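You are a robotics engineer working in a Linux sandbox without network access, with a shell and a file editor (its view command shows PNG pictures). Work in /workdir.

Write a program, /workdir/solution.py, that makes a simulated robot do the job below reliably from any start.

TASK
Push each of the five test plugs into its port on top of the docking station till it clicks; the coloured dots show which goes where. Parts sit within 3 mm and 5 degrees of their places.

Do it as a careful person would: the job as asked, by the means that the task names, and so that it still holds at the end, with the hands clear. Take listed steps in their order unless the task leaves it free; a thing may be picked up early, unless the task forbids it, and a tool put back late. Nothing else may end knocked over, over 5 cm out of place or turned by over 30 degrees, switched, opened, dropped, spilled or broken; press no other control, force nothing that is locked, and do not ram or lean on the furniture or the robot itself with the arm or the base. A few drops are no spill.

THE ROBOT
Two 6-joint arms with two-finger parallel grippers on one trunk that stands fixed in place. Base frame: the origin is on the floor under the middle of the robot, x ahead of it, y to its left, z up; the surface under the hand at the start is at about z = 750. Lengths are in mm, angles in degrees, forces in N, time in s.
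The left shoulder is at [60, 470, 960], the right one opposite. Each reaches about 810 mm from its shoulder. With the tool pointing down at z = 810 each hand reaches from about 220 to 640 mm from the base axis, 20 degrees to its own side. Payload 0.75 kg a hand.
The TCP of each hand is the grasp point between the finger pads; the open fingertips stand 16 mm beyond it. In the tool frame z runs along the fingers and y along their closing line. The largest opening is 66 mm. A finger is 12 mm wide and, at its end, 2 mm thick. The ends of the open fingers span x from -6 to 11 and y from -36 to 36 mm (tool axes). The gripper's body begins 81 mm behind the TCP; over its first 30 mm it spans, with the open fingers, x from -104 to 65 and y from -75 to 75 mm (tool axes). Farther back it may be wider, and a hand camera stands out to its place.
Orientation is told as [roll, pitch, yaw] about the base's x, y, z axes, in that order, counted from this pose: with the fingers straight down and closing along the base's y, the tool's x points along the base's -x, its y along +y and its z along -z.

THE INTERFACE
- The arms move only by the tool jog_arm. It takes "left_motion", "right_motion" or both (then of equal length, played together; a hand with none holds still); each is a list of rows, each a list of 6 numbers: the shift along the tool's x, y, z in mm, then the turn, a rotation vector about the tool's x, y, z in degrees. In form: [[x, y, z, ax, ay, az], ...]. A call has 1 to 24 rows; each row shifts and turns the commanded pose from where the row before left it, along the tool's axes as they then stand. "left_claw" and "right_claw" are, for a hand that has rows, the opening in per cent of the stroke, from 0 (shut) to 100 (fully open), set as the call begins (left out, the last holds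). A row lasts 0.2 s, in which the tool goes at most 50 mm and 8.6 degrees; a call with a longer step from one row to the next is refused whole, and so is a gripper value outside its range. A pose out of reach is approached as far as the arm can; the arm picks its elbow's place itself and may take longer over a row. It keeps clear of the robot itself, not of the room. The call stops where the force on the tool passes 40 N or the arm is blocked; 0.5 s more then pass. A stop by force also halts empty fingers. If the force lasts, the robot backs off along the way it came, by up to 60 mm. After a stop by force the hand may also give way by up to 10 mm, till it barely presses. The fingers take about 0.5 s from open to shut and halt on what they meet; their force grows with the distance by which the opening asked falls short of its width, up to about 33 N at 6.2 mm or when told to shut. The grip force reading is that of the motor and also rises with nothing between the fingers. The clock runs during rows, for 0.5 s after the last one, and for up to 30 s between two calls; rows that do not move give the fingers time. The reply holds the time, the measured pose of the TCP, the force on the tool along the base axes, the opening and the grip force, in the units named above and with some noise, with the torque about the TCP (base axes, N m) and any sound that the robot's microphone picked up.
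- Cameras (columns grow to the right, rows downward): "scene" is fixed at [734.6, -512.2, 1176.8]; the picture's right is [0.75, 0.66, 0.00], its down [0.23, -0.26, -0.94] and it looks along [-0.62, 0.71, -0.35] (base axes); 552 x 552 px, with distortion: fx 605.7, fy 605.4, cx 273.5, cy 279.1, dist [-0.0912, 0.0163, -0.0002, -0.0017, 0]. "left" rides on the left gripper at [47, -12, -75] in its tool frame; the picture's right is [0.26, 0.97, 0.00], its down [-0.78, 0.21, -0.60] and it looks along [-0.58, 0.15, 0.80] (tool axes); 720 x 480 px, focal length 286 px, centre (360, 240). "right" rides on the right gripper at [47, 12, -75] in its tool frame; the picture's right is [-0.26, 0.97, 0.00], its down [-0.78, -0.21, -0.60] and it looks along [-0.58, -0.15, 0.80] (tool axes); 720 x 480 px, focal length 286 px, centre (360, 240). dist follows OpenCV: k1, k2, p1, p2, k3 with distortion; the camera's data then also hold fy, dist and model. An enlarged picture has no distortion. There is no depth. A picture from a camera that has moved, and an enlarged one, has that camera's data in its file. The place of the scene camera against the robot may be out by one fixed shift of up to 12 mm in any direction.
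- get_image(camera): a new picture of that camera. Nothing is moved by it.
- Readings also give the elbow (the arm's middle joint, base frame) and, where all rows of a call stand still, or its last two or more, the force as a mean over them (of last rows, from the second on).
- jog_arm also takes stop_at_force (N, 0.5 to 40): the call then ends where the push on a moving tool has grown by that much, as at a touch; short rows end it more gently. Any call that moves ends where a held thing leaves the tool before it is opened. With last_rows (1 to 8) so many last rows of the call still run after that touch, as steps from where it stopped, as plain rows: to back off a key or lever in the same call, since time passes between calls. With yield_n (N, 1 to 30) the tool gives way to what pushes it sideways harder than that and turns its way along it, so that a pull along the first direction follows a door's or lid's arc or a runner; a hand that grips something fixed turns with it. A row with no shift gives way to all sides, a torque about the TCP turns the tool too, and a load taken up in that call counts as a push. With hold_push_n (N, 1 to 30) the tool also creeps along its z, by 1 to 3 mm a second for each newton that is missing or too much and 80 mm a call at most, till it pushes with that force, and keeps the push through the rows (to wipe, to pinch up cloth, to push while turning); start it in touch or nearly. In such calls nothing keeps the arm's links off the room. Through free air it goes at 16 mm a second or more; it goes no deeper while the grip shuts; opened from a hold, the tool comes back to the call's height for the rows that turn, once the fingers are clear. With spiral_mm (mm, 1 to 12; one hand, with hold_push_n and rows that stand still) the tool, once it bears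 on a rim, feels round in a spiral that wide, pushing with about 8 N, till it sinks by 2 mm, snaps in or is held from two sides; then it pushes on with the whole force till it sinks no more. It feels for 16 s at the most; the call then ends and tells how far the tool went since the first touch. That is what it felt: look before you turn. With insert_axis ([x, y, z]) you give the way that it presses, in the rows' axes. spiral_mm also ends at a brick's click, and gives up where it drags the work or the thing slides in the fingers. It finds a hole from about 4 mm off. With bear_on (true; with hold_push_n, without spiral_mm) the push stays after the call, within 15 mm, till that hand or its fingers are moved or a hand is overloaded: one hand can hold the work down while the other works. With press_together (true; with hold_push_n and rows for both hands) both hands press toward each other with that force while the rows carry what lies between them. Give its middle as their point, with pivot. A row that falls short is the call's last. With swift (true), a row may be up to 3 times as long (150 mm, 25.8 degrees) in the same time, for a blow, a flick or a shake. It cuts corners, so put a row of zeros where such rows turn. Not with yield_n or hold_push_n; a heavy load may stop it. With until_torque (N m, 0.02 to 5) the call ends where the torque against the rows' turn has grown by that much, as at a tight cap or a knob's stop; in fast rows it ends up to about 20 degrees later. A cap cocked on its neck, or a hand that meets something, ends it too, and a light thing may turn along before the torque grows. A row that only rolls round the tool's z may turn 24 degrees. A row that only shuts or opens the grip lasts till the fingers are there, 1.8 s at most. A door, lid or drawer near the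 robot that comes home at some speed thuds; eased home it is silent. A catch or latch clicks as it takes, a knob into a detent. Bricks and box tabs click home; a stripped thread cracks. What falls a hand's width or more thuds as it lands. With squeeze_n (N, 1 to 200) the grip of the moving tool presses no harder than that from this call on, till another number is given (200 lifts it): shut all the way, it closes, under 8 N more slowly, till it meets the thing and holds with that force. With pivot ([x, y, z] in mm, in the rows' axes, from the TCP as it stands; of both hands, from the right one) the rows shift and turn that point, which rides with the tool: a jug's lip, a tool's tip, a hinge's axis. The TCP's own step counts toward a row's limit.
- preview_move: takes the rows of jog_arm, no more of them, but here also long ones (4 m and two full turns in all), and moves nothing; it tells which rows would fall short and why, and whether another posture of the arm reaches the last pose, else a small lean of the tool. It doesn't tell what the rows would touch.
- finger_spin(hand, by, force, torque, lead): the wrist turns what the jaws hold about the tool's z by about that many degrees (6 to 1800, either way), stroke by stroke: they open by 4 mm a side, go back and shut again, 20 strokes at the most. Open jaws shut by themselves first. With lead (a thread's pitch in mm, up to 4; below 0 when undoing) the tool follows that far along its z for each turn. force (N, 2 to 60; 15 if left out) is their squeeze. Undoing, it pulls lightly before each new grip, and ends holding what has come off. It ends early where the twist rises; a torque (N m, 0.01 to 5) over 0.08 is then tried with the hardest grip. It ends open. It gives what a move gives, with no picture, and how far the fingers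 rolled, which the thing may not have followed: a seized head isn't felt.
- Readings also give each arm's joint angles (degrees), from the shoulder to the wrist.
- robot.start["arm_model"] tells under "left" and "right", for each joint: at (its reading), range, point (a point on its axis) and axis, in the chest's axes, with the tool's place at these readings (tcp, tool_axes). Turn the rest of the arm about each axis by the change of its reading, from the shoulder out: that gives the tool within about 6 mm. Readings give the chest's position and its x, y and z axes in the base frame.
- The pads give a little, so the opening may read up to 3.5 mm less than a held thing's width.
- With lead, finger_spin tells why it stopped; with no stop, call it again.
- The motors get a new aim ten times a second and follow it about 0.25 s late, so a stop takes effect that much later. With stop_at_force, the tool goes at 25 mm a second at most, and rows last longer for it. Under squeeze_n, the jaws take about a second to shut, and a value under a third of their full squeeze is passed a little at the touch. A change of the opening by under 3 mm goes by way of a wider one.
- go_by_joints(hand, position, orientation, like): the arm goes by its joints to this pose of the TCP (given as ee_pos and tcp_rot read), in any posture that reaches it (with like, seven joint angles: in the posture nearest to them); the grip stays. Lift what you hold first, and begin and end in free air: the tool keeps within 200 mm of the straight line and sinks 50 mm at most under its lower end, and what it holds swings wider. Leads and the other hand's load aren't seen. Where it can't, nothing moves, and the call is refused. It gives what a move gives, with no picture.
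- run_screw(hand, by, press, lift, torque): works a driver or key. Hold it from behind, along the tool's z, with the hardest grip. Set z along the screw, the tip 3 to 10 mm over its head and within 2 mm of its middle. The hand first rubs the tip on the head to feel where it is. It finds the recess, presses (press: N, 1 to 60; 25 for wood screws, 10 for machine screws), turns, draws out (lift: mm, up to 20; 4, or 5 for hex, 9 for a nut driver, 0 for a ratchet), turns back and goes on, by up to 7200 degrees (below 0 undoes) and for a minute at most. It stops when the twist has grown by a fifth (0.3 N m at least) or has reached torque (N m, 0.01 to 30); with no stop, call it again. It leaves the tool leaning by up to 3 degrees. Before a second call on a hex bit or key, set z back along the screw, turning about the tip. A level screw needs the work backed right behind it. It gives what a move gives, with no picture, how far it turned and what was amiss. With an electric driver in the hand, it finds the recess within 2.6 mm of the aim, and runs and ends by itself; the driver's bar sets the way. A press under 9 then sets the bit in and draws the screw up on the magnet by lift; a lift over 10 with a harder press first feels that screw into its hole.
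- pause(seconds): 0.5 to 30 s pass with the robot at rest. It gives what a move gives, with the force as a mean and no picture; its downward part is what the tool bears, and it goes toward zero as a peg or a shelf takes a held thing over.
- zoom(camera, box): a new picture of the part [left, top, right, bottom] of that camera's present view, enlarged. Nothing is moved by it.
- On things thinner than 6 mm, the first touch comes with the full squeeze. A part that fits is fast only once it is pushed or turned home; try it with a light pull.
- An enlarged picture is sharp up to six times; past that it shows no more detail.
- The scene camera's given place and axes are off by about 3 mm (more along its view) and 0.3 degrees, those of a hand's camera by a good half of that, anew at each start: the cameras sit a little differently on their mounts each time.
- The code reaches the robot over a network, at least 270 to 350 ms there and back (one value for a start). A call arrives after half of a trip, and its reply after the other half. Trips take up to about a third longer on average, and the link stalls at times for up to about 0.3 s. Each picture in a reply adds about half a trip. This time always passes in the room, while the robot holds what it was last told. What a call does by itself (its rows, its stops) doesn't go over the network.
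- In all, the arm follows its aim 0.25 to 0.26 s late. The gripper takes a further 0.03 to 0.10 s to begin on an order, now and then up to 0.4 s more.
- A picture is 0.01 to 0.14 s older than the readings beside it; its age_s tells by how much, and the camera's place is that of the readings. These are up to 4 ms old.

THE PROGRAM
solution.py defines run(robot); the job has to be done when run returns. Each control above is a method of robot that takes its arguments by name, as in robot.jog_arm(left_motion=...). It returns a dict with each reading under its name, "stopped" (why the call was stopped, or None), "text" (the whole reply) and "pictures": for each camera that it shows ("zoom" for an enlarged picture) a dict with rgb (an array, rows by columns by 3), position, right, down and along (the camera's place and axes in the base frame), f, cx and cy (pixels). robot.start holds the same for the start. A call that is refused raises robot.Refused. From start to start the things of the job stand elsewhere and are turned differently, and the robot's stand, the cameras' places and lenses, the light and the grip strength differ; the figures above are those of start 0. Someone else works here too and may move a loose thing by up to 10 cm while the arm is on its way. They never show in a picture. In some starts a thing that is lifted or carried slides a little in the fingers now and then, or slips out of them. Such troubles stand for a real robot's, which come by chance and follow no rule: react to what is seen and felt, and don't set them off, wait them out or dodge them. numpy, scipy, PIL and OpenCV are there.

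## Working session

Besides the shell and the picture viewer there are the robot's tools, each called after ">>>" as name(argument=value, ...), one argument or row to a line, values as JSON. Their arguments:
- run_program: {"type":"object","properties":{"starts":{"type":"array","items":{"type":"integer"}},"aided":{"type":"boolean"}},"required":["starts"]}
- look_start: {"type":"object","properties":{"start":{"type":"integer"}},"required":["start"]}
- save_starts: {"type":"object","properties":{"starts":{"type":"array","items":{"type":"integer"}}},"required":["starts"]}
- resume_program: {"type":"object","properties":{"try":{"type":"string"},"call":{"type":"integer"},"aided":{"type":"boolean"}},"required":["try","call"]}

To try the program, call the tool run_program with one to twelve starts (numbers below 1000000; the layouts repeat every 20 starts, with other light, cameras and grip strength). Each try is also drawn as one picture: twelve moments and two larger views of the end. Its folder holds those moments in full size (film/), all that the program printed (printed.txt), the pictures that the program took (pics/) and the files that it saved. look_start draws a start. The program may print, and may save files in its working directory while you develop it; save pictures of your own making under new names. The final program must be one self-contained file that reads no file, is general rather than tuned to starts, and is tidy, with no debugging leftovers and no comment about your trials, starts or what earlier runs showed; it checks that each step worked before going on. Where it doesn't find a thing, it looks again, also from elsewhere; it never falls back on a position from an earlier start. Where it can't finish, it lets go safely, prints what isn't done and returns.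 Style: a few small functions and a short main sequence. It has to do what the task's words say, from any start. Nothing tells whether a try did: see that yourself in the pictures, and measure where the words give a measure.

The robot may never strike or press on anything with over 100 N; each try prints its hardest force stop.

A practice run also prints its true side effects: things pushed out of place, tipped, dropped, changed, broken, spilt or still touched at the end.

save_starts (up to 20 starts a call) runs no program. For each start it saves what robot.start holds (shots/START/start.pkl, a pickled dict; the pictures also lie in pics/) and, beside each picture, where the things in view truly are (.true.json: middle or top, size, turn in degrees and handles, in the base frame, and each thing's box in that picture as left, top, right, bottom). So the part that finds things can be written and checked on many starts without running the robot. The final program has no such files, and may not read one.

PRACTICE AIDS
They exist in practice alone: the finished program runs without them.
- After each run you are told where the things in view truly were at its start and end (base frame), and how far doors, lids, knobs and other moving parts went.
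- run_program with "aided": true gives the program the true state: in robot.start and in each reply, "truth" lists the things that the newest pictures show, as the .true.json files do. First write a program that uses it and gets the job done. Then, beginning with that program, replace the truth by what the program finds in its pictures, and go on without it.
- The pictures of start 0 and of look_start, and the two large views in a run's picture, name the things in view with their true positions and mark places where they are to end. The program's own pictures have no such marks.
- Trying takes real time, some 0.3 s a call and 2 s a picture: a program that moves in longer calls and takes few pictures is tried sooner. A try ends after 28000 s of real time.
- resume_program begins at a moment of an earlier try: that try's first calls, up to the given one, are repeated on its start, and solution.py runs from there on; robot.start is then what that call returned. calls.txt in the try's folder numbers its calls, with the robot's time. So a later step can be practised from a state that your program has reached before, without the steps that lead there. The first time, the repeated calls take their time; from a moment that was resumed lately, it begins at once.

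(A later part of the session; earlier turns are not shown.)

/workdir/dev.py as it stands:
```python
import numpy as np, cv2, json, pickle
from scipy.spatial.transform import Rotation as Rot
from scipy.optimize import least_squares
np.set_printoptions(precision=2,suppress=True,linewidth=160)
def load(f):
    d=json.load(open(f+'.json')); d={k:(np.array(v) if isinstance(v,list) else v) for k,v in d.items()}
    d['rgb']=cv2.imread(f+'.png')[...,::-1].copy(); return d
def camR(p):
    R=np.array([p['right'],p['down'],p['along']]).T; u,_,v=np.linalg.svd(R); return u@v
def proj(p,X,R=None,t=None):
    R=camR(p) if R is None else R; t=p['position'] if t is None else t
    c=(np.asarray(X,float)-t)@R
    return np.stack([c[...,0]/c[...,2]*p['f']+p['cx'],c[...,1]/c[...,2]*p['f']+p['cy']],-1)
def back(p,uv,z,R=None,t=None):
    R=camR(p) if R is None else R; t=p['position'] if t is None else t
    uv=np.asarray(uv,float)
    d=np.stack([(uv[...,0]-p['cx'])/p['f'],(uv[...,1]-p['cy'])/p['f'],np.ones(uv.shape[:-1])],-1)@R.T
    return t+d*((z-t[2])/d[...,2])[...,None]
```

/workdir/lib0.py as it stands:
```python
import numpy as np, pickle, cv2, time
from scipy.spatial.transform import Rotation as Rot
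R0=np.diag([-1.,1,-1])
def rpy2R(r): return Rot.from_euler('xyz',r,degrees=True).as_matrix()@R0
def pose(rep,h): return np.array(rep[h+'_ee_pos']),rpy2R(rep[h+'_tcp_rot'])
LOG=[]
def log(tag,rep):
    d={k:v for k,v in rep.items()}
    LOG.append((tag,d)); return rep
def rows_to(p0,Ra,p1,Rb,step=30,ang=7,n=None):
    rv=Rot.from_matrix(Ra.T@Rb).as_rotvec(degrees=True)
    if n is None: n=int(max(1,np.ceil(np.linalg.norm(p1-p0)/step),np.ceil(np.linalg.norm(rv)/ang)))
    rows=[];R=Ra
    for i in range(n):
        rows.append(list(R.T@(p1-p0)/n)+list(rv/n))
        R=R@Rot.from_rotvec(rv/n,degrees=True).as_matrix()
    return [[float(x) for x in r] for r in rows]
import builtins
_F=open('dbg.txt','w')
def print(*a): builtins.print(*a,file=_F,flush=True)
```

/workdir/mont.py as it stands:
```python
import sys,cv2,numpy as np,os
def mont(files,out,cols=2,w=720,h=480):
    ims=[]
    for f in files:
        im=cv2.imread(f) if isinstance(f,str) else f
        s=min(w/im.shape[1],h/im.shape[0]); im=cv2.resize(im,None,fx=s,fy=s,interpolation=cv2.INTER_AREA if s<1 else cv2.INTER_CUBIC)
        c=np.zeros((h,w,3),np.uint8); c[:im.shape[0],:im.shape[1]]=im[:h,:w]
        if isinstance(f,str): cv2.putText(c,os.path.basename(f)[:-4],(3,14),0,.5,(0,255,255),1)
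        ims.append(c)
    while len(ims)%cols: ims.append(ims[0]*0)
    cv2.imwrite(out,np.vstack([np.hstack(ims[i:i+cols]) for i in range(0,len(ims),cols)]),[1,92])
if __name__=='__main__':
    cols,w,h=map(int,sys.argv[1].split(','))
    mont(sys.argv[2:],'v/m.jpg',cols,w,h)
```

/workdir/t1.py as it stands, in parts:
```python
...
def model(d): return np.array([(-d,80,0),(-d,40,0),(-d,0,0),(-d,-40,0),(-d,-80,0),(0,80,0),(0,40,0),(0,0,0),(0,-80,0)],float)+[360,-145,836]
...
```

```bash
cd /workdir; ls runs; ls runs/004_start0;  grep -v '^go' runs/004_start0/dbg.txt
```

```text
002_start0
003_start0
003_start9
004_start0
004_start9
calls.txt
dbg.txt
film
film.png
log.pkl
pics
printed.txt
solution.py
dither [0, 0, 0] [357.6, -143.2, 913.5] [0.4, -0.2, -0.3] [0.7, 1.5, -1.7] [47.6, 20.4, 0.0, 90.6, 0.2, 68.6, 47.8] 51.2
dither [0, 0, 0] [356.8, -144.0, 913.1] [0.5, -0.1, -0.1] [2.6, 3.8, -2.3] [47.6, 20.3, 0.0, 90.9, 0.3, 68.5, 47.5] 54.0
dither [1, 0, 0] [356.3, -142.9, 913.9] [0.5, -0.4, -0.4] [5.2, 3.9, 0.1] [47.8, 20.2, 0.0, 90.8, 0.1, 68.4, 48.1] 56.6
dither [1, 0, 0] [354.3, -142.8, 912.0] [0.4, -0.3, -0.2] [3.5, 3.0, -2.1] [48.0, 20.1, 0.0, 91.3, 0.1, 68.1, 48.1] 59.2
dither [-1, 0, 0] [354.8, -143.6, 912.3] [0.5, -0.2, -0.1] [0.1, 0.1, -3.4] [47.8, 20.0, 0.0, 91.4, 0.2, 68.1, 47.8] 61.9
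dither [0, 1, 0] [355.7, -141.5, 915.5] [0.7, -0.6, -0.4] [0.3, -0.3, -1.3] [48.0, 20.0, 0.0, 90.8, 0.1, 68.3, 48.3] 64.6
dither [0, 1, 0] [353.9, -141.2, 914.2] [0.7, -0.4, -0.1] [-1.2, -1.4, -2.2] [48.1, 19.9, 0.0, 91.1, 0.2, 68.2, 48.0] 67.4
dither [0, -1, 0] [354.0, -139.8, 914.7] [0.9, -0.6, -0.1] [2.0, 3.6, -0.6] [48.3, 19.9, 0.0, 91.0, 0.2, 68.0, 48.2] 70.0
dither [0, 0, 1] [355.1, -140.7, 914.3] [1.0, -0.8, -0.2] [0.6, 0.9, -1.7] [48.1, 19.9, 0.0, 91.2, 0.1, 67.7, 48.3] 72.7
dither [0, 0, 1] [354.9, -139.9, 913.9] [1.1, -0.9, 0.2] [0.3, -0.9, -2.5] [48.2, 19.9, 0.0, 91.3, 0.1, 67.4, 47.9] 75.4
dither [0, 0, -1] [355.6, -140.9, 914.6] [1.0, -0.8, 0.1] [4.6, 3.8, 0.1] [48.0, 19.8, 0.0, 91.2, 0.1, 67.7, 47.8] 78.0
updown [0, 0, 0] [354.6, -139.9, 922.1] [1.7, -1.5, 0.1] [-0.6, -2.1, 1.5] [48.3, 18.7, 0.0, 91.4, 0.1, 67.6, 48.0] 80.1
updown [0, 0, 0] [352.6, -141.2, 921.7] [1.6, -1.4, 0.1] [-3.5, -5.8, 1.0] [48.3, 18.5, 0.0, 91.9, 0.1, 67.5, 48.1] 82.1
updown [1, 0, 0] [351.7, -141.4, 921.7] [1.4, -1.2, 0.1] [-5.8, -6.8, 0.2] [48.4, 18.5, 0.0, 91.8, 0.1, 67.8, 48.2] 84.2
updown [1, 0, 0] [351.3, -140.7, 921.6] [1.5, -1.3, 0.1] [-3.1, -3.5, 1.4] [48.5, 18.5, 0.0, 91.9, 0.0, 67.7, 48.3] 86.3
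updown [-1, 0, 0] [351.1, -140.8, 922.0] [1.5, -1.3, 0.1] [-5.0, -5.1, 1.4] [48.5, 18.4, 0.0, 91.9, 0.0, 67.7, 48.3] 88.3
updown [0, 1, 0] [351.1, -140.9, 921.6] [1.4, -1.3, 0.1] [-5.2, -7.2, 0.8] [48.5, 18.5, 0.0, 91.9, 0.0, 67.8, 48.3] 90.4
updown [0, 1, 0] [350.8, -141.0, 922.0] [1.3, -1.2, 0.1] [-6.9, -7.9, 0.6] [48.5, 18.5, 0.0, 91.8, 0.0, 68.0, 48.3] 92.4
updown [0, -1, 0] [351.0, -140.6, 922.4] [1.3, -1.2, 0.1] [-6.3, -6.9, -0.1] [48.5, 18.5, 0.0, 91.7, 0.0, 68.1, 48.3] 94.5
updown [0, 0, 1] [351.9, -140.2, 921.1] [1.6, -1.4, 0.1] [-4.0, -4.8, 2.7] [48.5, 18.5, 0.0, 91.8, 0.0, 67.5, 48.3] 96.6
updown [0, 0, 1] [351.9, -141.3, 920.2] [1.5, -1.4, 0.2] [-4.0, -2.7, 2.1] [48.4, 18.6, 0.0, 92.0, 0.0, 67.4, 48.2] 98.6
updown [0, 0, -1] [351.9, -142.1, 920.5] [1.3, -1.2, 0.2] [-5.4, -6.5, -0.1] [48.4, 18.6, 0.0, 92.0, 0.0, 67.7, 48.1] 100.7
pause [352.8, -141.2, 920.6] [1.5, -1.4, 0.1] [-3.9, -4.6, 0.9] [48.3, 18.6, 0.0, 91.9, 0.0, 67.5, 48.1] 104.5
pause [353.1, -140.9, 920.6] [1.5, -1.4, 0.1] [-2.1, -4.2, 2.0] [48.3, 18.7, 0.0, 91.8, 0.0, 67.5, 48.1] 108.5
pause [353.3, -140.7, 920.4] [1.6, -1.5, 0.1] [-2.5, -1.8, 1.5] [48.3, 18.7, 0.0, 91.8, 0.0, 67.4, 48.1] 112.3
```

```bash
cd /workdir; python3 - <<'E'
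import pickle
from dev import *
from mont import mont
L=pickle.load(open('runs/004_start0/log.pkl','rb'))
print(len(L))
ims=[list(L[i][1]['pictures'].values())[0]['rgb'][...,::-1].copy() for i in (1,11,12,13,14,15,19,23,26,30,31,32)]
mont(ims,'v/m.jpg',3,600,400)
E
```

```text
33
```

View /workdir/v/m.jpg

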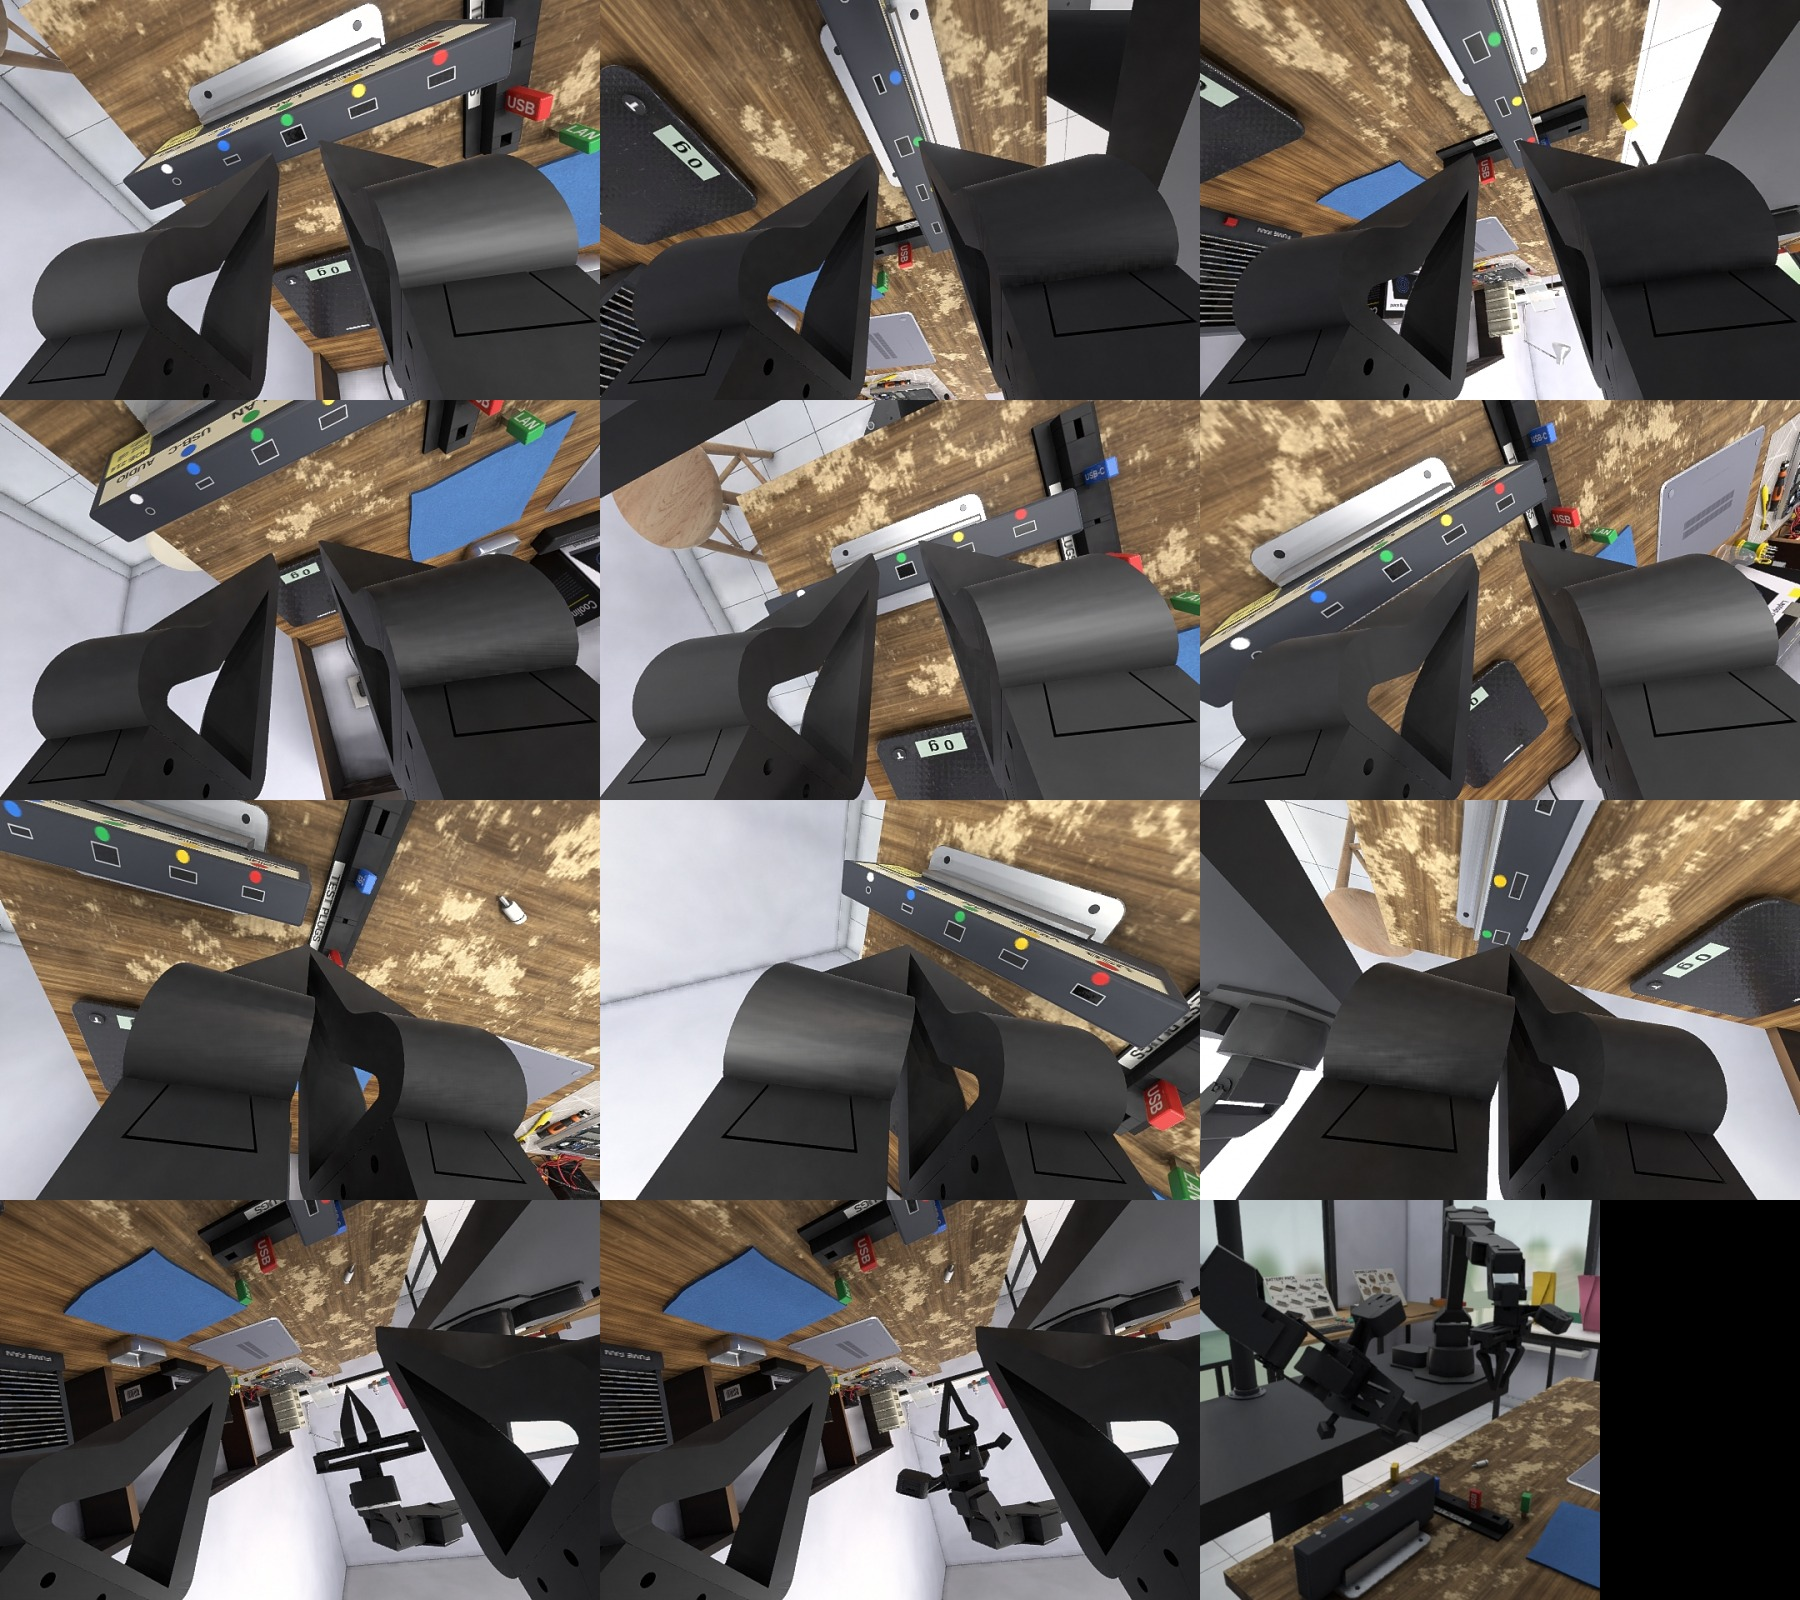

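```bash
cd /workdir; cat > vis.py <<'E'
import itertools
import cv2
import numpy as np
from scipy.ndimage import gaussian_filter1d, map_coordinates
from scipy.optimize import least_squares
from scipy.spatial.transform import Rotation

def turn(v):
    return Rotation.from_rotvec(np.asarray(v, float), degrees=True).as_matrix()
def rotvec(R):
    return Rotation.from_matrix(R).as_rotvec(degrees=True)
def frame(R=np.eye(3), p=(0, 0, 0)):
    T = np.eye(4); T[:3, :3], T[:3, 3] = R, p
    return T
inv = np.linalg.inv
def apply(T, P):
    return np.asarray(P, float) @ T[:3, :3].T + T[:3, 3]
def unit(v):
    return v / np.maximum(np.linalg.norm(v, axis=-1, keepdims=True), 1e-9)

class View:
    def __init__(self, pic):
        self.rgb = np.asarray(pic['rgb'])
        self.f, self.c = pic['f'], np.array([pic['cx'], pic['cy']]) - 0.5
        u, _, v = np.linalg.svd(np.array([pic['right'], pic['down'], pic['along']]).T)
        self.T = frame(u @ v, pic['position'])
    def project(self, P, T=None):
        T = self.T if T is None else T
        c = (P - T[:3, 3]) @ T[:3, :3]
        return c[..., :2] / np.maximum(c[..., 2:], 1.0) * self.f + self.c
    def ray(self, uv):
        d = (np.asarray(uv, float) - self.c) / self.f
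        return np.concatenate([d, np.ones(d.shape[:-1] + (1,))], -1) @ self.T[:3, :3].T
    def at_height(self, uv, z):
        d = self.ray(uv)
        return self.T[:3, 3] + d * (z - self.T[2, 3]) / d[..., 2:]
    def inside(self, uv, m=3):
        return (uv > m).all(-1) & (uv < np.array(self.rgb.shape[1::-1]) - 1 - m).all(-1)

PORTY = dict(red=90., yellow=45., green=0., blue=-45., white=-90.)
RIM = dict(red=(3.1, 7.1), yellow=(3.1, 8.1), green=(5., 6.95), blue=(2.15, 5.25), white=(2.75, 2.75))
DOT = (-10.4, 3.65)
HUE = dict(red=(0, 18), yellow=(53, 14), green=(135, 30), blue=(218, 18))

def dock_marks(RIM=RIM, DOT=DOT):
    """points, outward normals, is-a-line flag, owner"""
    P, N, K, O = [], [], [], []
    a = np.radians(np.arange(0, 360, 18)); ring = np.c_[np.cos(a), np.sin(a), 0 * a]
    for i, (name, y) in enumerate(PORTY.items()):
        def add(p, n, k):
            P.extend(p); N.extend(np.broadcast_to(n, np.shape(p))); K.extend([k] * len(p)); O.extend([i] * len(p))
        add(ring * DOT[1] + [DOT[0], y, 0], ring, 0)
        hx, hy = RIM[name]
        if name == 'white':
            add(ring * hx + [0, y, 0], ring, 1); continue
        for s in (-1, 1):
            add([[s * hx, y + t, 0] for t in np.linspace(1.2 - hy, hy - 1.2, 9)], [s, 0, 0], 1)
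            add([[t, y + s * hy, 0] for t in np.linspace(1.2 - hx, hx - 1.2, 4)], [0, s, 0], 1)
    return np.array(P), np.array(N, float), np.array(K, bool), np.array(O)
MARKS = dock_marks()

def sample(img, uv):
    return map_coordinates(img, [uv[..., 1], uv[..., 0]], order=1, mode='nearest')

def peak(resp, s, reach):
    r = resp * np.exp(-0.5 * (s / reach) ** 2)
    i = np.clip(r.argmax(1), 1, len(s) - 2); k = np.arange(len(i))
    for _ in range(2):
        i = np.clip(i + (resp[k, i + 1] > resp[k, i]) - (resp[k, i - 1] > resp[k, i]).astype(int), 1, len(s) - 2)
    a, b, c = resp[k, i - 1], resp[k, i], resp[k, i + 1]
    return s[i] + (s[1] - s[0]) * np.clip(0.5 * (a - c) / np.minimum(a - 2 * b + c, -1e-9), -1, 1), b

def moved(T, x, about=(0, 0, 0)):
    R = turn(x[:3]); c = np.asarray(about, float)
    return frame(R, c - R @ c + x[3:6]) @ T

def dot_blobs(view):
    hsv = cv2.cvtColor(cv2.GaussianBlur(view.rgb, (0, 0), .7).astype(np.float32) / 255, cv2.COLOR_RGB2HSV)
    h, s, v = hsv.transpose(2, 0, 1)
    out = []
    for name in PORTY:
        if name == 'white':
            m = (s < .2) & (v > np.maximum(.35, 1.5 * cv2.erode(v, np.ones((15, 15))))) & (v > .75 * cv2.dilate(v, np.ones((7, 7))))
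        else:
            m = (abs((h - HUE[name][0] + 180) % 360 - 180) < HUE[name][1]) & (s > (.3 if name == 'yellow' else .38)) & (v > .28)
        n, lab, st, cen = cv2.connectedComponentsWithStats(m.astype(np.uint8))
        for i in range(1, n):
            if 6 < st[i, 4] < 5000 and st[i, 4] > .45 * st[i, 2] * st[i, 3]:
                out.append((name, cen[i], st[i, 4]))
    return out

def fit_marks(view, T, prior, marks=MARKS, reaches=(1.5, .8, .5)):
    P, N, line, own = marks
    grey = view.rgb.max(2).astype(np.float32)
    cam = view.T[:3, 3]
    for reach in reaches:
        uv = view.project(apply(T, P))
        tang = unit(view.project(apply(T, P + .1 * np.cross([0, 0, 1], N))) - uv)
        n = tang[:, ::-1] * [1, -1]
        scale = ((view.project(apply(T, P + .1 * N)) - uv) * n).sum(1) * 10
        n, scale = n * np.sign(scale)[:, None], abs(scale)
        px = np.median(scale[view.inside(uv)]) if view.inside(uv).any() else 1
        r = max(reach * px, 1.2)
        s = np.arange(-2 * r - 4, 2 * r + 4.01, .5)
        prof = sample(grey, uv[:, None] + s[:, None] * n[:, None])
        sig = max(1.4, .55 * px)
        resp = np.where(line[:, None], -gaussian_filter1d(prof, sig, order=2) * sig ** 2, -gaussian_filter1d(prof, 1.6, order=1) * 1.6)
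        d, h = peak(resp, s, r)
        base = np.percentile(prof, 25, axis=1) + 15
        ok = view.inside(uv) & (h > np.where(line, .05, .15) * base) & (abs(d) < 2 * r)
        if ok.sum() < 20: return T, 0, None
        q, nn, W = (uv + d[:, None] * n)[ok], n[ok], apply(T, P[ok])
        dot = ~line[ok]
        def res(x):
            e = ((view.project(apply(moved(np.eye(4), x, T[:3, 3]), W)) - q) * nn).sum(1) + dot * x[6]
            return e / .3
        def full(x):
            e = res(x); M = moved(T, x, T[:3, 3]) @ inv(prior)
            return np.r_[np.sign(e) * np.sqrt(2 * np.log1p(e ** 2 / 2)) * .5, rotvec(M[:3, :3]) / 4, (apply(M, cam) - cam) / 10, x[6]]
        sol = least_squares(full, np.zeros(7), method='lm', diff_step=None, x_scale=1., max_nfev=200)
        good = abs(res(sol.x)) < 2.5
        T = moved(T, sol.x, T[:3, 3])
    return T, good.sum(), dict(q=q, n=nn, ok=ok, good=good, cov=np.linalg.inv(sol.jac.T @ sol.jac), grow=sol.x[6], res=res(sol.x) * .3)

def find_dock(view, prior, slack=40):
    cam = view.T[:3, 3]
    dots = {n: apply(prior, [DOT[0], y, 0]) for n, y in PORTY.items()}
    blobs = []
    for name, uv, area in dot_blobs(view):
        d = dots[name] - cam; dist = np.linalg.norm(d); ray = unit(view.ray(uv))
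        cosv = ray @ view.T[:3, 2]
        want = np.pi * (DOT[1] * view.f / dist) ** 2 * abs(unit(d) @ prior[:3, 2]) / cosv ** 3
        if ray @ d > 0 and np.linalg.norm(np.cross(ray, d)) < slack + .15 * dist and .4 < area / want < 2.2:
            blobs.append((name, uv))
    def solve(pick):
        W, q = np.array([dots[blobs[i][0]] for i in pick]), np.array([blobs[i][1] for i in pick])
        sol = least_squares(lambda x: np.r_[(view.project(apply(moved(np.eye(4), x, cam), W)) - q).ravel() / .7, x[:3] / 4, x[3:] / 10], np.zeros(6), method='lm')
        return moved(prior, sol.x, cam), sol.cost
    tried = {}
    for pair in itertools.combinations(range(len(blobs)), 2):
        if blobs[pair[0]][0] == blobs[pair[1]][0] or any(set(pair) <= set(k) for k in tried): continue
        T, cost = solve(pair)
        if cost > 25: continue
        pick = list(pair)
        for i in sorted(range(len(blobs)), key=lambda i: abs(PORTY[blobs[i][0]] - (PORTY[blobs[pair[0]][0]] + PORTY[blobs[pair[1]][0]]) / 2)):
            if blobs[i][0] not in [blobs[j][0] for j in pick] and np.linalg.norm(view.project(apply(T, [DOT[0], PORTY[blobs[i][0]], 0])) - blobs[i][1]) < 25:
                T2, c2 = solve(pick + [i])
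                if c2 < cost + 8: pick, T, cost = pick + [i], T2, c2
        tried[tuple(pick)] = (cost - 8 * len(pick), T)
    fits = [fit_marks(view, T, prior) for _, T in sorted(tried.values(), key=lambda t: t[0])[:4]]
    return max(fits, key=lambda f: f[1], default=(prior, 0, None))
E
cat > t3.py <<'E'
from dev import pickle,np
from vis import *
import time
from lib0 import pose
allr={}
for run in ('004_start0','004_start9'):
    L=pickle.load(open(f'runs/{run}/log.pkl','rb'))
    D=frame(p=[360,-145,836]); allr[run]=[]
    for i,(h,r) in enumerate(L[1:30],1):
        v=View(r['pictures'][h]); t0=time.time()
        T,n,info=find_dock(v,D)
        if not n: print(i,'fail'); continue
        p,R=pose(r,h); tool=frame(R,p); true=D@inv(T)@tool
        print(i,h[0],n,'rot',rotvec(true[:3,:3]@R.T),'tcp',true[:3,3]-p,'sd',np.sqrt(np.diag(info['cov']))[:3],'g %.2f rms %.2f t %.2f'%(info['grow'],info['res'][info['good']].std(),time.time()-t0))
        allr[run].append((h,r,v,T,info))
pickle.dump(allr,open('fits.pkl','wb'))
E
sed -i '/^import builtins/,$d' lib0.py; cat > dbgp.py <<'E'
import builtins
_F=open('dbg.txt','w')
def print(*a): builtins.print(*a,file=_F,flush=True)
E
python3 t3.py
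```

```text
1 r 223 rot [ 2.05  2.57 -6.53] tcp [-0.37  5.79  3.54] sd [0.13 0.73 0.05] g 0.09 rms 0.26 t 1.64
2 r 224 rot [ 2.28  2.38 -6.42] tcp [-0.74  6.79  4.06] sd [0.14 0.77 0.06] g 0.08 rms 0.22 t 1.48
3 r 220 rot [ 1.99  2.57 -6.56] tcp [-0.03  4.57  3.62] sd [0.12 0.65 0.05] g 0.10 rms 0.25 t 1.74
4 r 224 rot [ 2.29  2.53 -6.49] tcp [0.13 5.48 4.01] sd [0.14 0.82 0.06] g 0.10 rms 0.24 t 1.67
5 r 204 rot [ 2.24  1.38 -6.35] tcp [0.04 5.56 3.38] sd [0.16 1.16 0.06] g 0.13 rms 0.25 t 1.57
6 r 222 rot [ 2.04  2.41 -6.55] tcp [-0.77  5.52  3.3 ] sd [0.12 0.69 0.05] g 0.11 rms 0.24 t 1.27
7 r 223 rot [ 2.12  2.61 -6.49] tcp [0.18 4.78 4.11] sd [0.14 0.81 0.06] g 0.09 rms 0.23 t 1.65
8 r 224 rot [ 2.15  2.58 -6.47] tcp [0.35 5.53 4.14] sd [0.15 0.86 0.06] g 0.14 rms 0.23 t 1.46
9 r 120 rot [ 2.07  1.98 -6.47] tcp [-0.03  6.55  4.25] sd [0.31 1.62 0.1 ] g 0.09 rms 0.25 t 0.66
10 r 223 rot [ 2.16  2.68 -6.48] tcp [0.45 5.76 4.12] sd [0.15 0.85 0.06] g 0.13 rms 0.23 t 1.35
11 r 143 rot [ 2.34  2.81 -6.48] tcp [2.05 2.21 3.7 ] sd [0.31 1.54 0.08] g 0.05 rms 0.19 t 0.25
12 r 124 rot [ 2.1   4.16 -6.78] tcp [ 4.35 -0.38  4.2 ] sd [0.38 0.8  0.1 ] g -0.08 rms 0.23 t 0.26
13 r 161 rot [ 4.73  3.22 -5.16] tcp [-2.68  5.65  3.46] sd [0.19 0.69 0.11] g 0.02 rms 0.23 t 2.35
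14 r 136 rot [-0.34  1.41 -6.36] tcp [1.05 5.41 3.06] sd [0.21 1.65 0.06] g 0.07 rms 0.23 t 1.70
15 r 213 rot [ 1.35  4.74 -6.85] tcp [3.94 1.58 6.27] sd [0.15 0.9  0.05] g 0.13 rms 0.26 t 0.35
16 r 213 rot [ 2.36  1.48 -5.67] tcp [0.97 5.59 1.29] sd [0.13 0.87 0.06] g 0.08 rms 0.24 t 1.52
17 r 184 rot [ 2.14  0.56 -6.35] tcp [-1.38  7.41  3.71] sd [0.19 0.96 0.07] g -0.00 rms 0.23 t 1.11
18 r 224 rot [ 2.16  2.54 -6.5 ] tcp [-0.15  5.7   4.07] sd [0.13 0.76 0.05] g 0.08 rms 0.24 t 1.44
19 l 177 rot [0.24 1.74 0.08] tcp [6.15 2.06 2.5 ] sd [0.18 0.7  0.06] g 0.03 rms 0.24 t 1.48
20 l 114 rot [-0.06  1.31 -0.43] tcp [5.2  2.74 0.58] sd [0.38 0.72 0.11] g -0.02 rms 0.27 t 1.75
21 l 171 rot [0.25 1.44 0.05] tcp [6.76 2.03 2.79] sd [0.24 0.91 0.06] g 0.05 rms 0.21 t 2.39
22 l 222 rot [ 0.44  1.92 -0.21] tcp [4.78 0.63 1.76] sd [0.1  0.63 0.04] g 0.10 rms 0.25 t 2.38
23 l 224 rot [ 0.47  2.22 -0.65] tcp [ 4.48 -0.07  1.65] sd [0.12 0.81 0.05] g 0.06 rms 0.23 t 2.49
24 l 222 rot [0.42 1.76 0.13] tcp [6.4  1.71 2.55] sd [0.17 0.86 0.05] g 0.05 rms 0.21 t 1.38
25 l 222 rot [0.47 1.62 0.19] tcp [5.84 1.95 2.51] sd [0.17 0.85 0.05] g 0.04 rms 0.21 t 1.73
26 l 103 rot [-0.99  1.48 -0.81] tcp [ 2.5   1.91 -1.74] sd [0.21 0.92 0.09] g -0.06 rms 0.34 t 0.60
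27 fail
28 l 182 rot [0.25 1.75 0.18] tcp [6.13 2.87 2.45] sd [0.2  0.73 0.06] g 0.06 rms 0.23 t 1.38
29 l 134 rot [0.21 1.07 0.  ] tcp [4.38 2.15 1.81] sd [0.32 0.74 0.09] g 0.02 rms 0.27 t 1.31
1 r 224 rot [-2.74  3.47  1.33] tcp [ 5.82 -9.66  1.07] sd [0.08 0.69 0.05] g 0.14 rms 0.24 t 1.95
2 r 224 rot [-2.84  2.99  1.2 ] tcp [ 6.79 -8.96  1.3 ] sd [0.11 0.79 0.06] g 0.14 rms 0.21 t 1.62
3 r 221 rot [-2.63  3.78  1.42] tcp [  5.57 -10.37   1.04] sd [0.08 0.58 0.04] g 0.13 rms 0.25 t 1.61
4 r 224 rot [-2.74  3.39  1.29] tcp [ 6.57 -9.92  1.42] sd [0.1  0.78 0.05] g 0.14 rms 0.21 t 1.51
5 r 201 rot [-2.85  1.81  1.08] tcp [ 4.96 -9.16  1.42] sd [0.14 1.23 0.07] g 0.12 rms 0.24 t 1.86
6 r 224 rot [-2.75  3.39  1.33] tcp [ 5.51 -9.73  0.9 ] sd [0.08 0.68 0.04] g 0.17 rms 0.24 t 2.44
7 r 223 rot [-2.7   3.47  1.3 ] tcp [  7.5  -10.66   1.22] sd [0.1  0.84 0.05] g 0.12 rms 0.21 t 0.19
8 r 224 rot [-2.72  3.47  1.28] tcp [ 6.62 -9.79  1.54] sd [0.1  0.81 0.05] g 0.14 rms 0.21 t 1.28
9 r 175 rot [-2.9   2.52  1.23] tcp [ 5.07 -8.49  1.23] sd [0.19 1.05 0.08] g 0.13 rms 0.20 t 0.24
10 r 224 rot [-2.78  3.46  1.26] tcp [ 7.06 -9.99  1.24] sd [0.1  0.84 0.06] g 0.14 rms 0.22 t 1.59
11 r 203 rot [-2.63  1.89  1.27] tcp [  6.79 -10.93   1.41] sd [0.13 1.02 0.06] g 0.15 rms 0.23 t 0.17
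12 r 133 rot [-1.65  3.28  2.27] tcp [ 4.46 -7.8  -3.87] sd [0.34 0.77 0.08] g 0.07 rms 0.18 t 0.22
13 r 110 rot [-2.98  1.63  0.64] tcp [ 8.27 -9.67  1.12] sd [0.33 0.77 0.17] g 0.15 rms 0.23 t 0.62
14 r 160 rot [-2.53  2.19  1.55] tcp [ 4.67 -9.12  4.14] sd [0.16 1.22 0.07] g 0.12 rms 0.23 t 0.85
15 r 222 rot [-2.01  3.76  2.38] tcp [ 1.81 -6.54 -2.82] sd [0.1  0.78 0.04] g 0.13 rms 0.23 t 1.67
16 r 177 rot [-2.89  3.02  0.75] tcp [ 8.96 -9.53  5.51] sd [0.19 1.03 0.08] g 0.19 rms 0.23 t 0.97
17 r 137 rot [-2.99  0.77  1.11] tcp [ 3.17 -6.95  1.38] sd [0.25 1.47 0.09] g 0.03 rms 0.21 t 0.57
18 r 224 rot [-2.73  3.5   1.33] tcp [ 6.01 -9.7   1.2 ] sd [0.09 0.71 0.05] g 0.15 rms 0.22 t 1.58
19 l 164 rot [ 0.18 -0.52  1.44] tcp [ 3.29 -4.36  3.7 ] sd [0.19 0.88 0.05] g 0.13 rms 0.19 t 0.76
20 l 130 rot [-0.09 -0.84  0.42] tcp [ 2.7  -3.06  2.13] sd [0.29 0.62 0.09] g 0.07 rms 0.23 t 0.97
21 l 169 rot [ 0.09 -0.38  1.26] tcp [ 4.28 -4.25  3.94] sd [0.23 0.95 0.06] g 0.11 rms 0.19 t 0.17
22 l 223 rot [0.43 0.14 1.08] tcp [ 1.55 -4.99  3.61] sd [0.11 0.73 0.04] g 0.17 rms 0.22 t 1.30
23 l 224 rot [0.76 1.18 0.37] tcp [-1.26 -4.12  2.21] sd [0.1  0.69 0.04] g 0.15 rms 0.22 t 1.03
24 l 222 rot [ 0.42 -0.12  1.71] tcp [ 3.14 -4.19  3.87] sd [0.16 0.84 0.05] g 0.17 rms 0.20 t 0.84
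25 l 222 rot [ 0.43 -0.09  1.73] tcp [ 2.98 -3.74  3.78] sd [0.16 0.8  0.05] g 0.14 rms 0.19 t 1.29
26 l 102 rot [ 0.18 -0.57  0.42] tcp [-1.64 -1.47  0.66] sd [0.29 0.77 0.1 ] g 0.08 rms 0.21 t 0.43
27 fail
28 l 178 rot [ 0.23 -0.39  1.58] tcp [ 3.58 -4.06  3.83] sd [0.2  0.78 0.06] g 0.13 rms 0.19 t 1.82
29 l 138 rot [ 0.13 -0.75  1.11] tcp [ 2.21 -4.24  2.88] sd [0.31 0.75 0.09] g 0.10 rms 0.24 t 1.80
```

```bash
cd /workdir; cat > t4.py <<'E'
from dev import pickle,np
from vis import *
from lib0 import pose
allr=pickle.load(open('fits.pkl','rb'))
D=frame(p=[360,-145,836])
def chain(m,q):
    R=np.eye(3);t=np.array([0,0,960.]);A=[];Pp=[]
    for a,p,q0,qq in zip(m['axis'],m['point'],m['at'],q):
        A.append(R@a);Pp.append(R@p+t)
        r=turn(np.array(a)*(qq-q0)); p=np.array(p)
        t=t+R@(p-r@p); R=R@r
    k=[0,1,3,4,5,6]
    return np.array(A)[k],np.array(Pp)[k],frame(R@np.array(m['tool_axes']).T,R@m['tcp']+t)
def grav(A,Pp,T):
    ms=[(0.8,(Pp[1]+Pp[2])/2,1),(0.7,Pp[3],2),(0.9,apply(T,[-15,0,-120]),5)]
    return np.array([sum(m*9.81*A[j]@np.cross(c-Pp[j],[0,0,-1])/1000 for m,c,k in ms if j<=k) for j in range(6)])
data=[]
for ri,run in enumerate(allr):
    m=pickle.load(open(f'runs/{run}/log.pkl','rb'))[0][1]['arm_model']
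    for h,r,v,T,info in allr[run]:
        A,Pp,Tf=chain(m[h],r[h+'_joint angles']); p,R=pose(r,h)
        data.append(dict(g=ri*2+(h=='left'),A=A,P=Pp,tau=grav(A,Pp,Tf),v=v,T=T,info=info,tool=frame(R,p),fkerr=Tf[:3,3]-p,f=r[h+'_force']))
print('fk err',np.abs([d['fkerr'] for d in data]).max(0))
print('tau',np.array([d['tau'] for d in data]).mean(0),np.array([d['tau'] for d in data]).std(0))
for g in range(4): print('mount',inv([d for d in data if d['g']==g][0]['tool'])[:3]@[d for d in data if d['g']==g][0]['v'].T[:,3])
def corr(d,dq):
    M=np.eye(4)
    for a,p,x in zip(d['A'],d['P'],dq): M=M@moved(np.eye(4),np.r_[a*x,0,0,0],p)
    return M
names=list(RIM)
def geo(z):
    rim={n:(RIM[n][0]+z[2*i],RIM[n][1]+z[2*i+1]) for i,n in enumerate(names)}
    P=dock_marks(rim,(DOT[0]+z[10],DOT[1]+z[11]))[0]; P[~MARKS[2],2]+=z[12]; return P
def camtrue(d,x):
    o=x[12*d['g']:12*d['g']+12]
    return corr(d,o[:6]+x[48:54]*d['tau'])@d['v'].T@frame(turn(o[6:9]),o[9:12])
def res(x,per=False):
    P=geo(x[54:67]); out=[]
    for d in data:
        i=d['info']; W=apply(D,P[i['ok']])
        e=((d['v'].project(W,camtrue(d,x))-i['q'])*i['n']).sum(1)+x[67]*~MARKS[2][i['ok']]
        out.append(e[i['good']])
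    if per: return out
    pr=np.concatenate([np.r_[x[12*g:12*g+6]/3,x[12*g+6:12*g+9]/.2,x[12*g+9:12*g+12]/2] for g in range(4)])
    return np.r_[np.concatenate(out)/2,pr,x[48:54]/2,x[54:68]]
s=least_squares(res,np.zeros(68),method='lm'); x=s.x
for g in range(4): print('off',x[12*g:12*g+6],'mount',x[12*g+6:12*g+12])
print('compl',x[48:54]);print('geo',x[54:68])
for d,e in zip(data,res(x,True)):
    a=camtrue(d,x)@inv(d['v'].T)@d['tool']; b=D@inv(d['T'])@d['tool']
    print(d['g'],'rms %.2f'%np.sqrt((e**2).mean()),rotvec(b[:3,:3]@a[:3,:3].T),b[:3,3]-a[:3,3]) if np.random.rand()<.5 else 0
E
python3 t4.py
```

```text
fk err [0.61 0.45 0.86]
tau [0.   7.89 3.95 0.04 0.11 0.01] [0.   1.28 0.17 0.13 0.11 0.02]
mount [ 47.94  11.95 -75.55]
mount [ 47.49 -13.04 -74.96]
mount [ 47.96  12.93 -74.38]
mount [ 47.46 -12.37 -74.77]
off [-0.   -0.69  2.45  1.54 -2.26  5.81] mount [-0.03 -0.19 -0.07  0.27 -0.84 -2.3 ]
off [ 0.29  0.01  1.56 -1.52  0.28  0.08] mount [ 0.18 -0.39 -0.34  0.32 -0.57  0.63]
off [-0.21  1.01  0.25 -2.02  2.47 -0.72] mount [ 0.04  0.09  0.15 -2.03 -0.29 -2.08]
off [ 1.22 -0.16  2.06 -3.11 -1.4   1.94] mount [ 0.04 -0.23 -0.19  0.13 -1.18 -1.35]
compl [ 0.   -0.05 -0.32 -0.22 -0.04 -0.61]
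geo [ 0.13  0.01  0.12  0.03  0.01  0.02  0.07 -0.02 -0.12  0.   -0.17 -0.07 -0.42  0.26]
0 rms 0.98 [0.05 3.02 0.03] [ 3.85 -0.8   0.67]
0 rms 0.24 [ 0.01  2.66 -0.01] [ 4.09 -0.04  0.37]
0 rms 0.34 [ 0.01  2.76 -0.02] [ 3.18 -0.04 -0.29]
0 rms 0.44 [0.   2.96 0.01] [4.18 0.18 0.48]
0 rms 0.34 [-0.03  2.8  -0.01] [ 4.3  -0.1   0.47]
0 rms 0.41 [-0.19  2.07 -0.03] [3.42 0.24 0.62]
0 rms 0.58 [0.1  3.36 0.08] [ 4.82 -0.82  0.7 ]
0 rms 0.37 [-0.24  0.69 -0.01] [0.9  0.41 0.09]
0 rms 0.26 [ 0.01  2.75 -0.  ] [3.81 0.11 0.4 ]
1 rms 0.59 [-0.4   2.53 -0.21] [ 4.06  0.42 -1.64]
1 rms 0.29 [0.32 3.4  0.01] [ 5.81 -0.51  0.13]
1 rms 0.29 [0.13 2.56 0.06] [5.08 0.1  0.37]
1 rms 0.82 [-1.77  2.19 -0.06] [ 3.04  0.42 -3.11]
2 rms 0.44 [-0.1   3.28  0.09] [ 4.04  0.28 -0.74]
2 rms 0.56 [-0.05  3.43  0.11] [ 4.96  0.11 -0.1 ]
2 rms 0.49 [-0.1   3.44  0.12] [ 5.43 -0.12 -0.33]
2 rms 0.47 [ 0.48  2.64 -0.06] [ 3.55  0.19 -1.19]
2 rms 1.52 [-0.29  1.79  0.14] [3.64 1.67 1.56]
2 rms 0.75 [-0.21  3.45 -0.08] [ 4.54  0.72 -0.08]
3 rms 0.74 [-0.03  2.92  0.03] [ 5.66 -0.06  0.76]
3 rms 0.29 [0.34 2.92 0.11] [ 4.49 -0.75  0.3 ]
3 rms 0.32 [0.24 2.66 0.12] [ 5.04 -0.    0.93]
3 rms 0.43 [-0.33  1.56  0.11] [ 1.85 -0.11 -0.68]
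3 rms 0.23 [-0.09  2.68 -0.03] [ 3.51  0.25 -0.14]
```

```bash
cd /workdir; cat > arm0.py <<'E'
DOWN = np.diag([-1., 1, -1])
REAL = [0, 1, 3, 4, 5, 6]
class Chain:
    def __init__(self, model, chest):
        axes = unit(np.array(model['axis'])[REAL]) @ chest[:3, :3].T
        self.axes, self.points = axes, apply(chest, np.array(model['point'])[REAL])
        self.tool = chest @ frame(Rotation.from_matrix(np.array(model['tool_axes']).T).as_matrix(), model['tcp'])
        self.limits = np.array(model['range'])[REAL]
        self.axes, self.points, self.tool = self.links(-np.array(model['at'])[REAL])
        s, e, w = self.points[[1, 2, 4]]
        self.upper, self.fore = np.linalg.norm(e - s), np.linalg.norm(w - e)
        self.wrist = apply(inv(self.tool), w)
        self.zero = self.arm_angles(w)
        self.sign = np.array([self.axes[0, 2], -1, -1])
        self.basis = np.array([self.axes[3], self.axes[4], np.cross(self.axes[3], self.axes[4])]).T
        self.basis = Rotation.from_matrix(self.basis).as_matrix()
    def links(self, q):
        T, A, P = np.eye(4), [], []
        for a, p, R in zip(self.axes, self.points, turn(self.axes * np.asarray(q)[:, None])):
            A.append(T[:3, :3] @ a); P.append(apply(T, p))
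            T = T @ frame(R, p - R @ p)
        return np.array(A), np.array(P), T @ self.tool
    def fk(self, q):
        return self.links(q)[2]
    def arm_angles(self, w):
        d = w - self.points[1]; r = np.linalg.norm(d); a, b = self.upper, self.fore
        lift = np.arccos(np.clip((a * a + r * r - b * b) / (2 * a * r), -1, 1))
        bend = np.arccos(np.clip((a * a + b * b - r * r) / (2 * a * b), -1, 1))
        return np.degrees([np.arctan2(d[1], d[0]), np.arcsin(d[2] / r) + lift, bend])
    def ik(self, T):
        q = (self.arm_angles(apply(T, self.wrist)) - self.zero) * self.sign
        R = turn(self.axes[:3] * q[:, None])
        rest = self.basis.T @ (R[0] @ R[1] @ R[2]).T @ T[:3, :3] @ self.tool[:3, :3].T @ self.basis
        e = Rotation.from_matrix(rest).as_euler('XYX', degrees=True)
        return np.r_[q, e * [1, 1, np.sign(self.axes[5] @ self.axes[3])]]
def read_pose(r, h):
    return frame(Rotation.from_euler('xyz', r[h + '_tcp_rot'], degrees=True).as_matrix() @ DOWN, r[h + '_ee_pos'])
def rows_of(poses):
    steps = [inv(a) @ b for a, b in zip(poses, poses[1:])]
    return [[float(x) for x in np.r_[D[:3, 3], rotvec(D[:3, :3])]] for D in steps]
E
cat > t5.py <<'E'
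from dev import pickle,np
exec(open('vis.py').read()); exec(open('arm0.py').read())
L=pickle.load(open('runs/004_start0/log.pkl','rb'))
st=L[0][1]
for h in ('left','right'):
    c=Chain(st['arm_model'][h],frame(p=[0,0,960]))
    print(c.axes,c.points,c.upper,c.fore,c.wrist,c.zero,c.tool)
    for t,r in L[0:32:5]:
        T=read_pose(r,h); q=c.ik(T); print(q,np.array(r[h+'_joint angles'])[REAL]-q,c.fk(q)[:3,3]-T[:3,3],rotvec(c.fk(q)[:3,:3]@T[:3,:3].T))
E
python3 t5.py
```

```text
[[ 0.  0. -1.]
 [ 0.  1.  0.]
 [ 0.  1.  0.]
 [-0.  0. -1.]
 [ 0.  1.  0.]
 [-0.  0. -1.]] [[  60.    470.    912.  ]
 [  60.    470.    960.  ]
 [ 119.56  469.95 1259.96]
 [ 119.58  469.95 1459.97]
 [ 119.54  469.99 1559.95]
 [ 119.56  469.98 1664.66]] 305.81244251992086 299.9914832154247 [  -0.06    0.02 -199.71] [ -0.01  89.9  168.76] [[   1.      0.     -0.    119.47]
 [  -0.      1.     -0.    469.96]
 [   0.      0.      1.   1759.66]
 [   0.      0.      0.      1.  ]]
[ 39.71  15.16  57.91  -0.11 107.59  39.64] [ -0.01 -11.06  22.49   0.01 -11.29  -0.04] [ 33.74 -27.97  37.08] [ 0. -0. -0.]
[29.9  -3.72 85.96  0.1  98.33 29.97] [ -0.   -11.18  22.44   0.   -11.33  -0.07] [ 49.5  -28.43  57.25] [ 0. -0. -0.]
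[29.84 -3.95 86.07  0.13 98.3  29.91] [ -0.04 -11.15  22.43  -0.03 -11.4   -0.01] [ 49.44 -28.32  57.48] [ 0. -0. -0.]
[29.82 -4.16 86.1   0.12 98.27 29.89] [ -0.02 -11.14  22.5   -0.02 -11.37   0.01] [ 49.29 -28.21  57.69] [ 0. -0. -0.]
[ 57.52  58.81  21.62  -0.12 101.51  57.44] [ -0.02 -11.11  22.48   0.02 -11.31   0.06] [ 11.6  -18.1    5.65] [ 0. -0. -0.]
[ 58.24  68.82  -5.07   6.82 107.64  34.12] [  0.06 -10.82  21.97  -0.32 -11.04  -1.32] [-2.57  4.28 -1.63] [ 0. -0.  0.]
[ 44.96  31.18  60.53   0.33  87.82 -45.59] [  0.04 -11.08  22.47   0.07 -11.32  -0.11] [ 38.98 -38.9   23.25] [-0.  0. -0.]
[[ 0.  0.  1.]
 [ 0.  1.  0.]
 [ 0.  1.  0.]
 [ 0.  0.  1.]
 [-0.  1. -0.]
 [ 0.  0.  1.]] [[  60.   -470.    911.9 ]
 [  60.   -470.    960.  ]
 [ 119.55 -469.95 1259.98]
 [ 119.53 -469.99 1460.03]
 [ 119.58 -470.02 1559.94]
 [ 119.58 -470.04 1664.65]] 305.83768570926645 299.9547465882538 [  -0.11   -0.07 -199.72] [ -0.02  89.89 168.78] [[   1.     -0.     -0.    119.55]
 [   0.      1.      0.   -469.95]
 [   0.     -0.      1.   1759.66]
 [   0.      0.      0.      1.  ]]
[ 53.48  35.45  44.97   0.02 100.46  53.43] [  0.02 -11.15  22.53  -0.02 -11.46  -0.03] [24.02 32.72 20.14] [-0. -0.  0.]
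[44.91 34.41 58.69 -0.11 86.79 44.67] [ -0.01 -11.21  22.51  -0.09 -11.39   0.03] [38.38 38.49 20.4 ] [-0. -0.  0.]
[47.37 31.15 67.22  0.08 81.3  48.41] [ -0.07 -11.05  22.38   0.02 -11.2   -0.01] [41.74 45.56 21.97] [-0. -0.  0.]
[40.16 26.02 80.8  27.29 57.64 28.76] [ -0.06 -11.12  22.5    4.31  -9.84  -7.06] [55.73 47.25 23.6 ] [-0. -0.  0.]
[15.44 -9.17 90.99  0.61 98.88 15.5 ] [  0.06 -11.13  22.41  -0.01 -11.28  -0.2 ] [54.47 15.13 62.79] [-0. -0.  0.]
[15.44 -9.26 90.7   0.59 99.16 15.49] [ -0.04 -11.14  22.5    0.01 -11.36  -0.19] [54.09 15.02 62.86] [-0. -0.  0.]
[ 31.78  22.5   86.99  53.14  53.12 -85.07] [  0.02 -11.2   22.51   7.96  -6.32 -12.33] [65.68 40.91 25.63] [0. 0. 0.]
```

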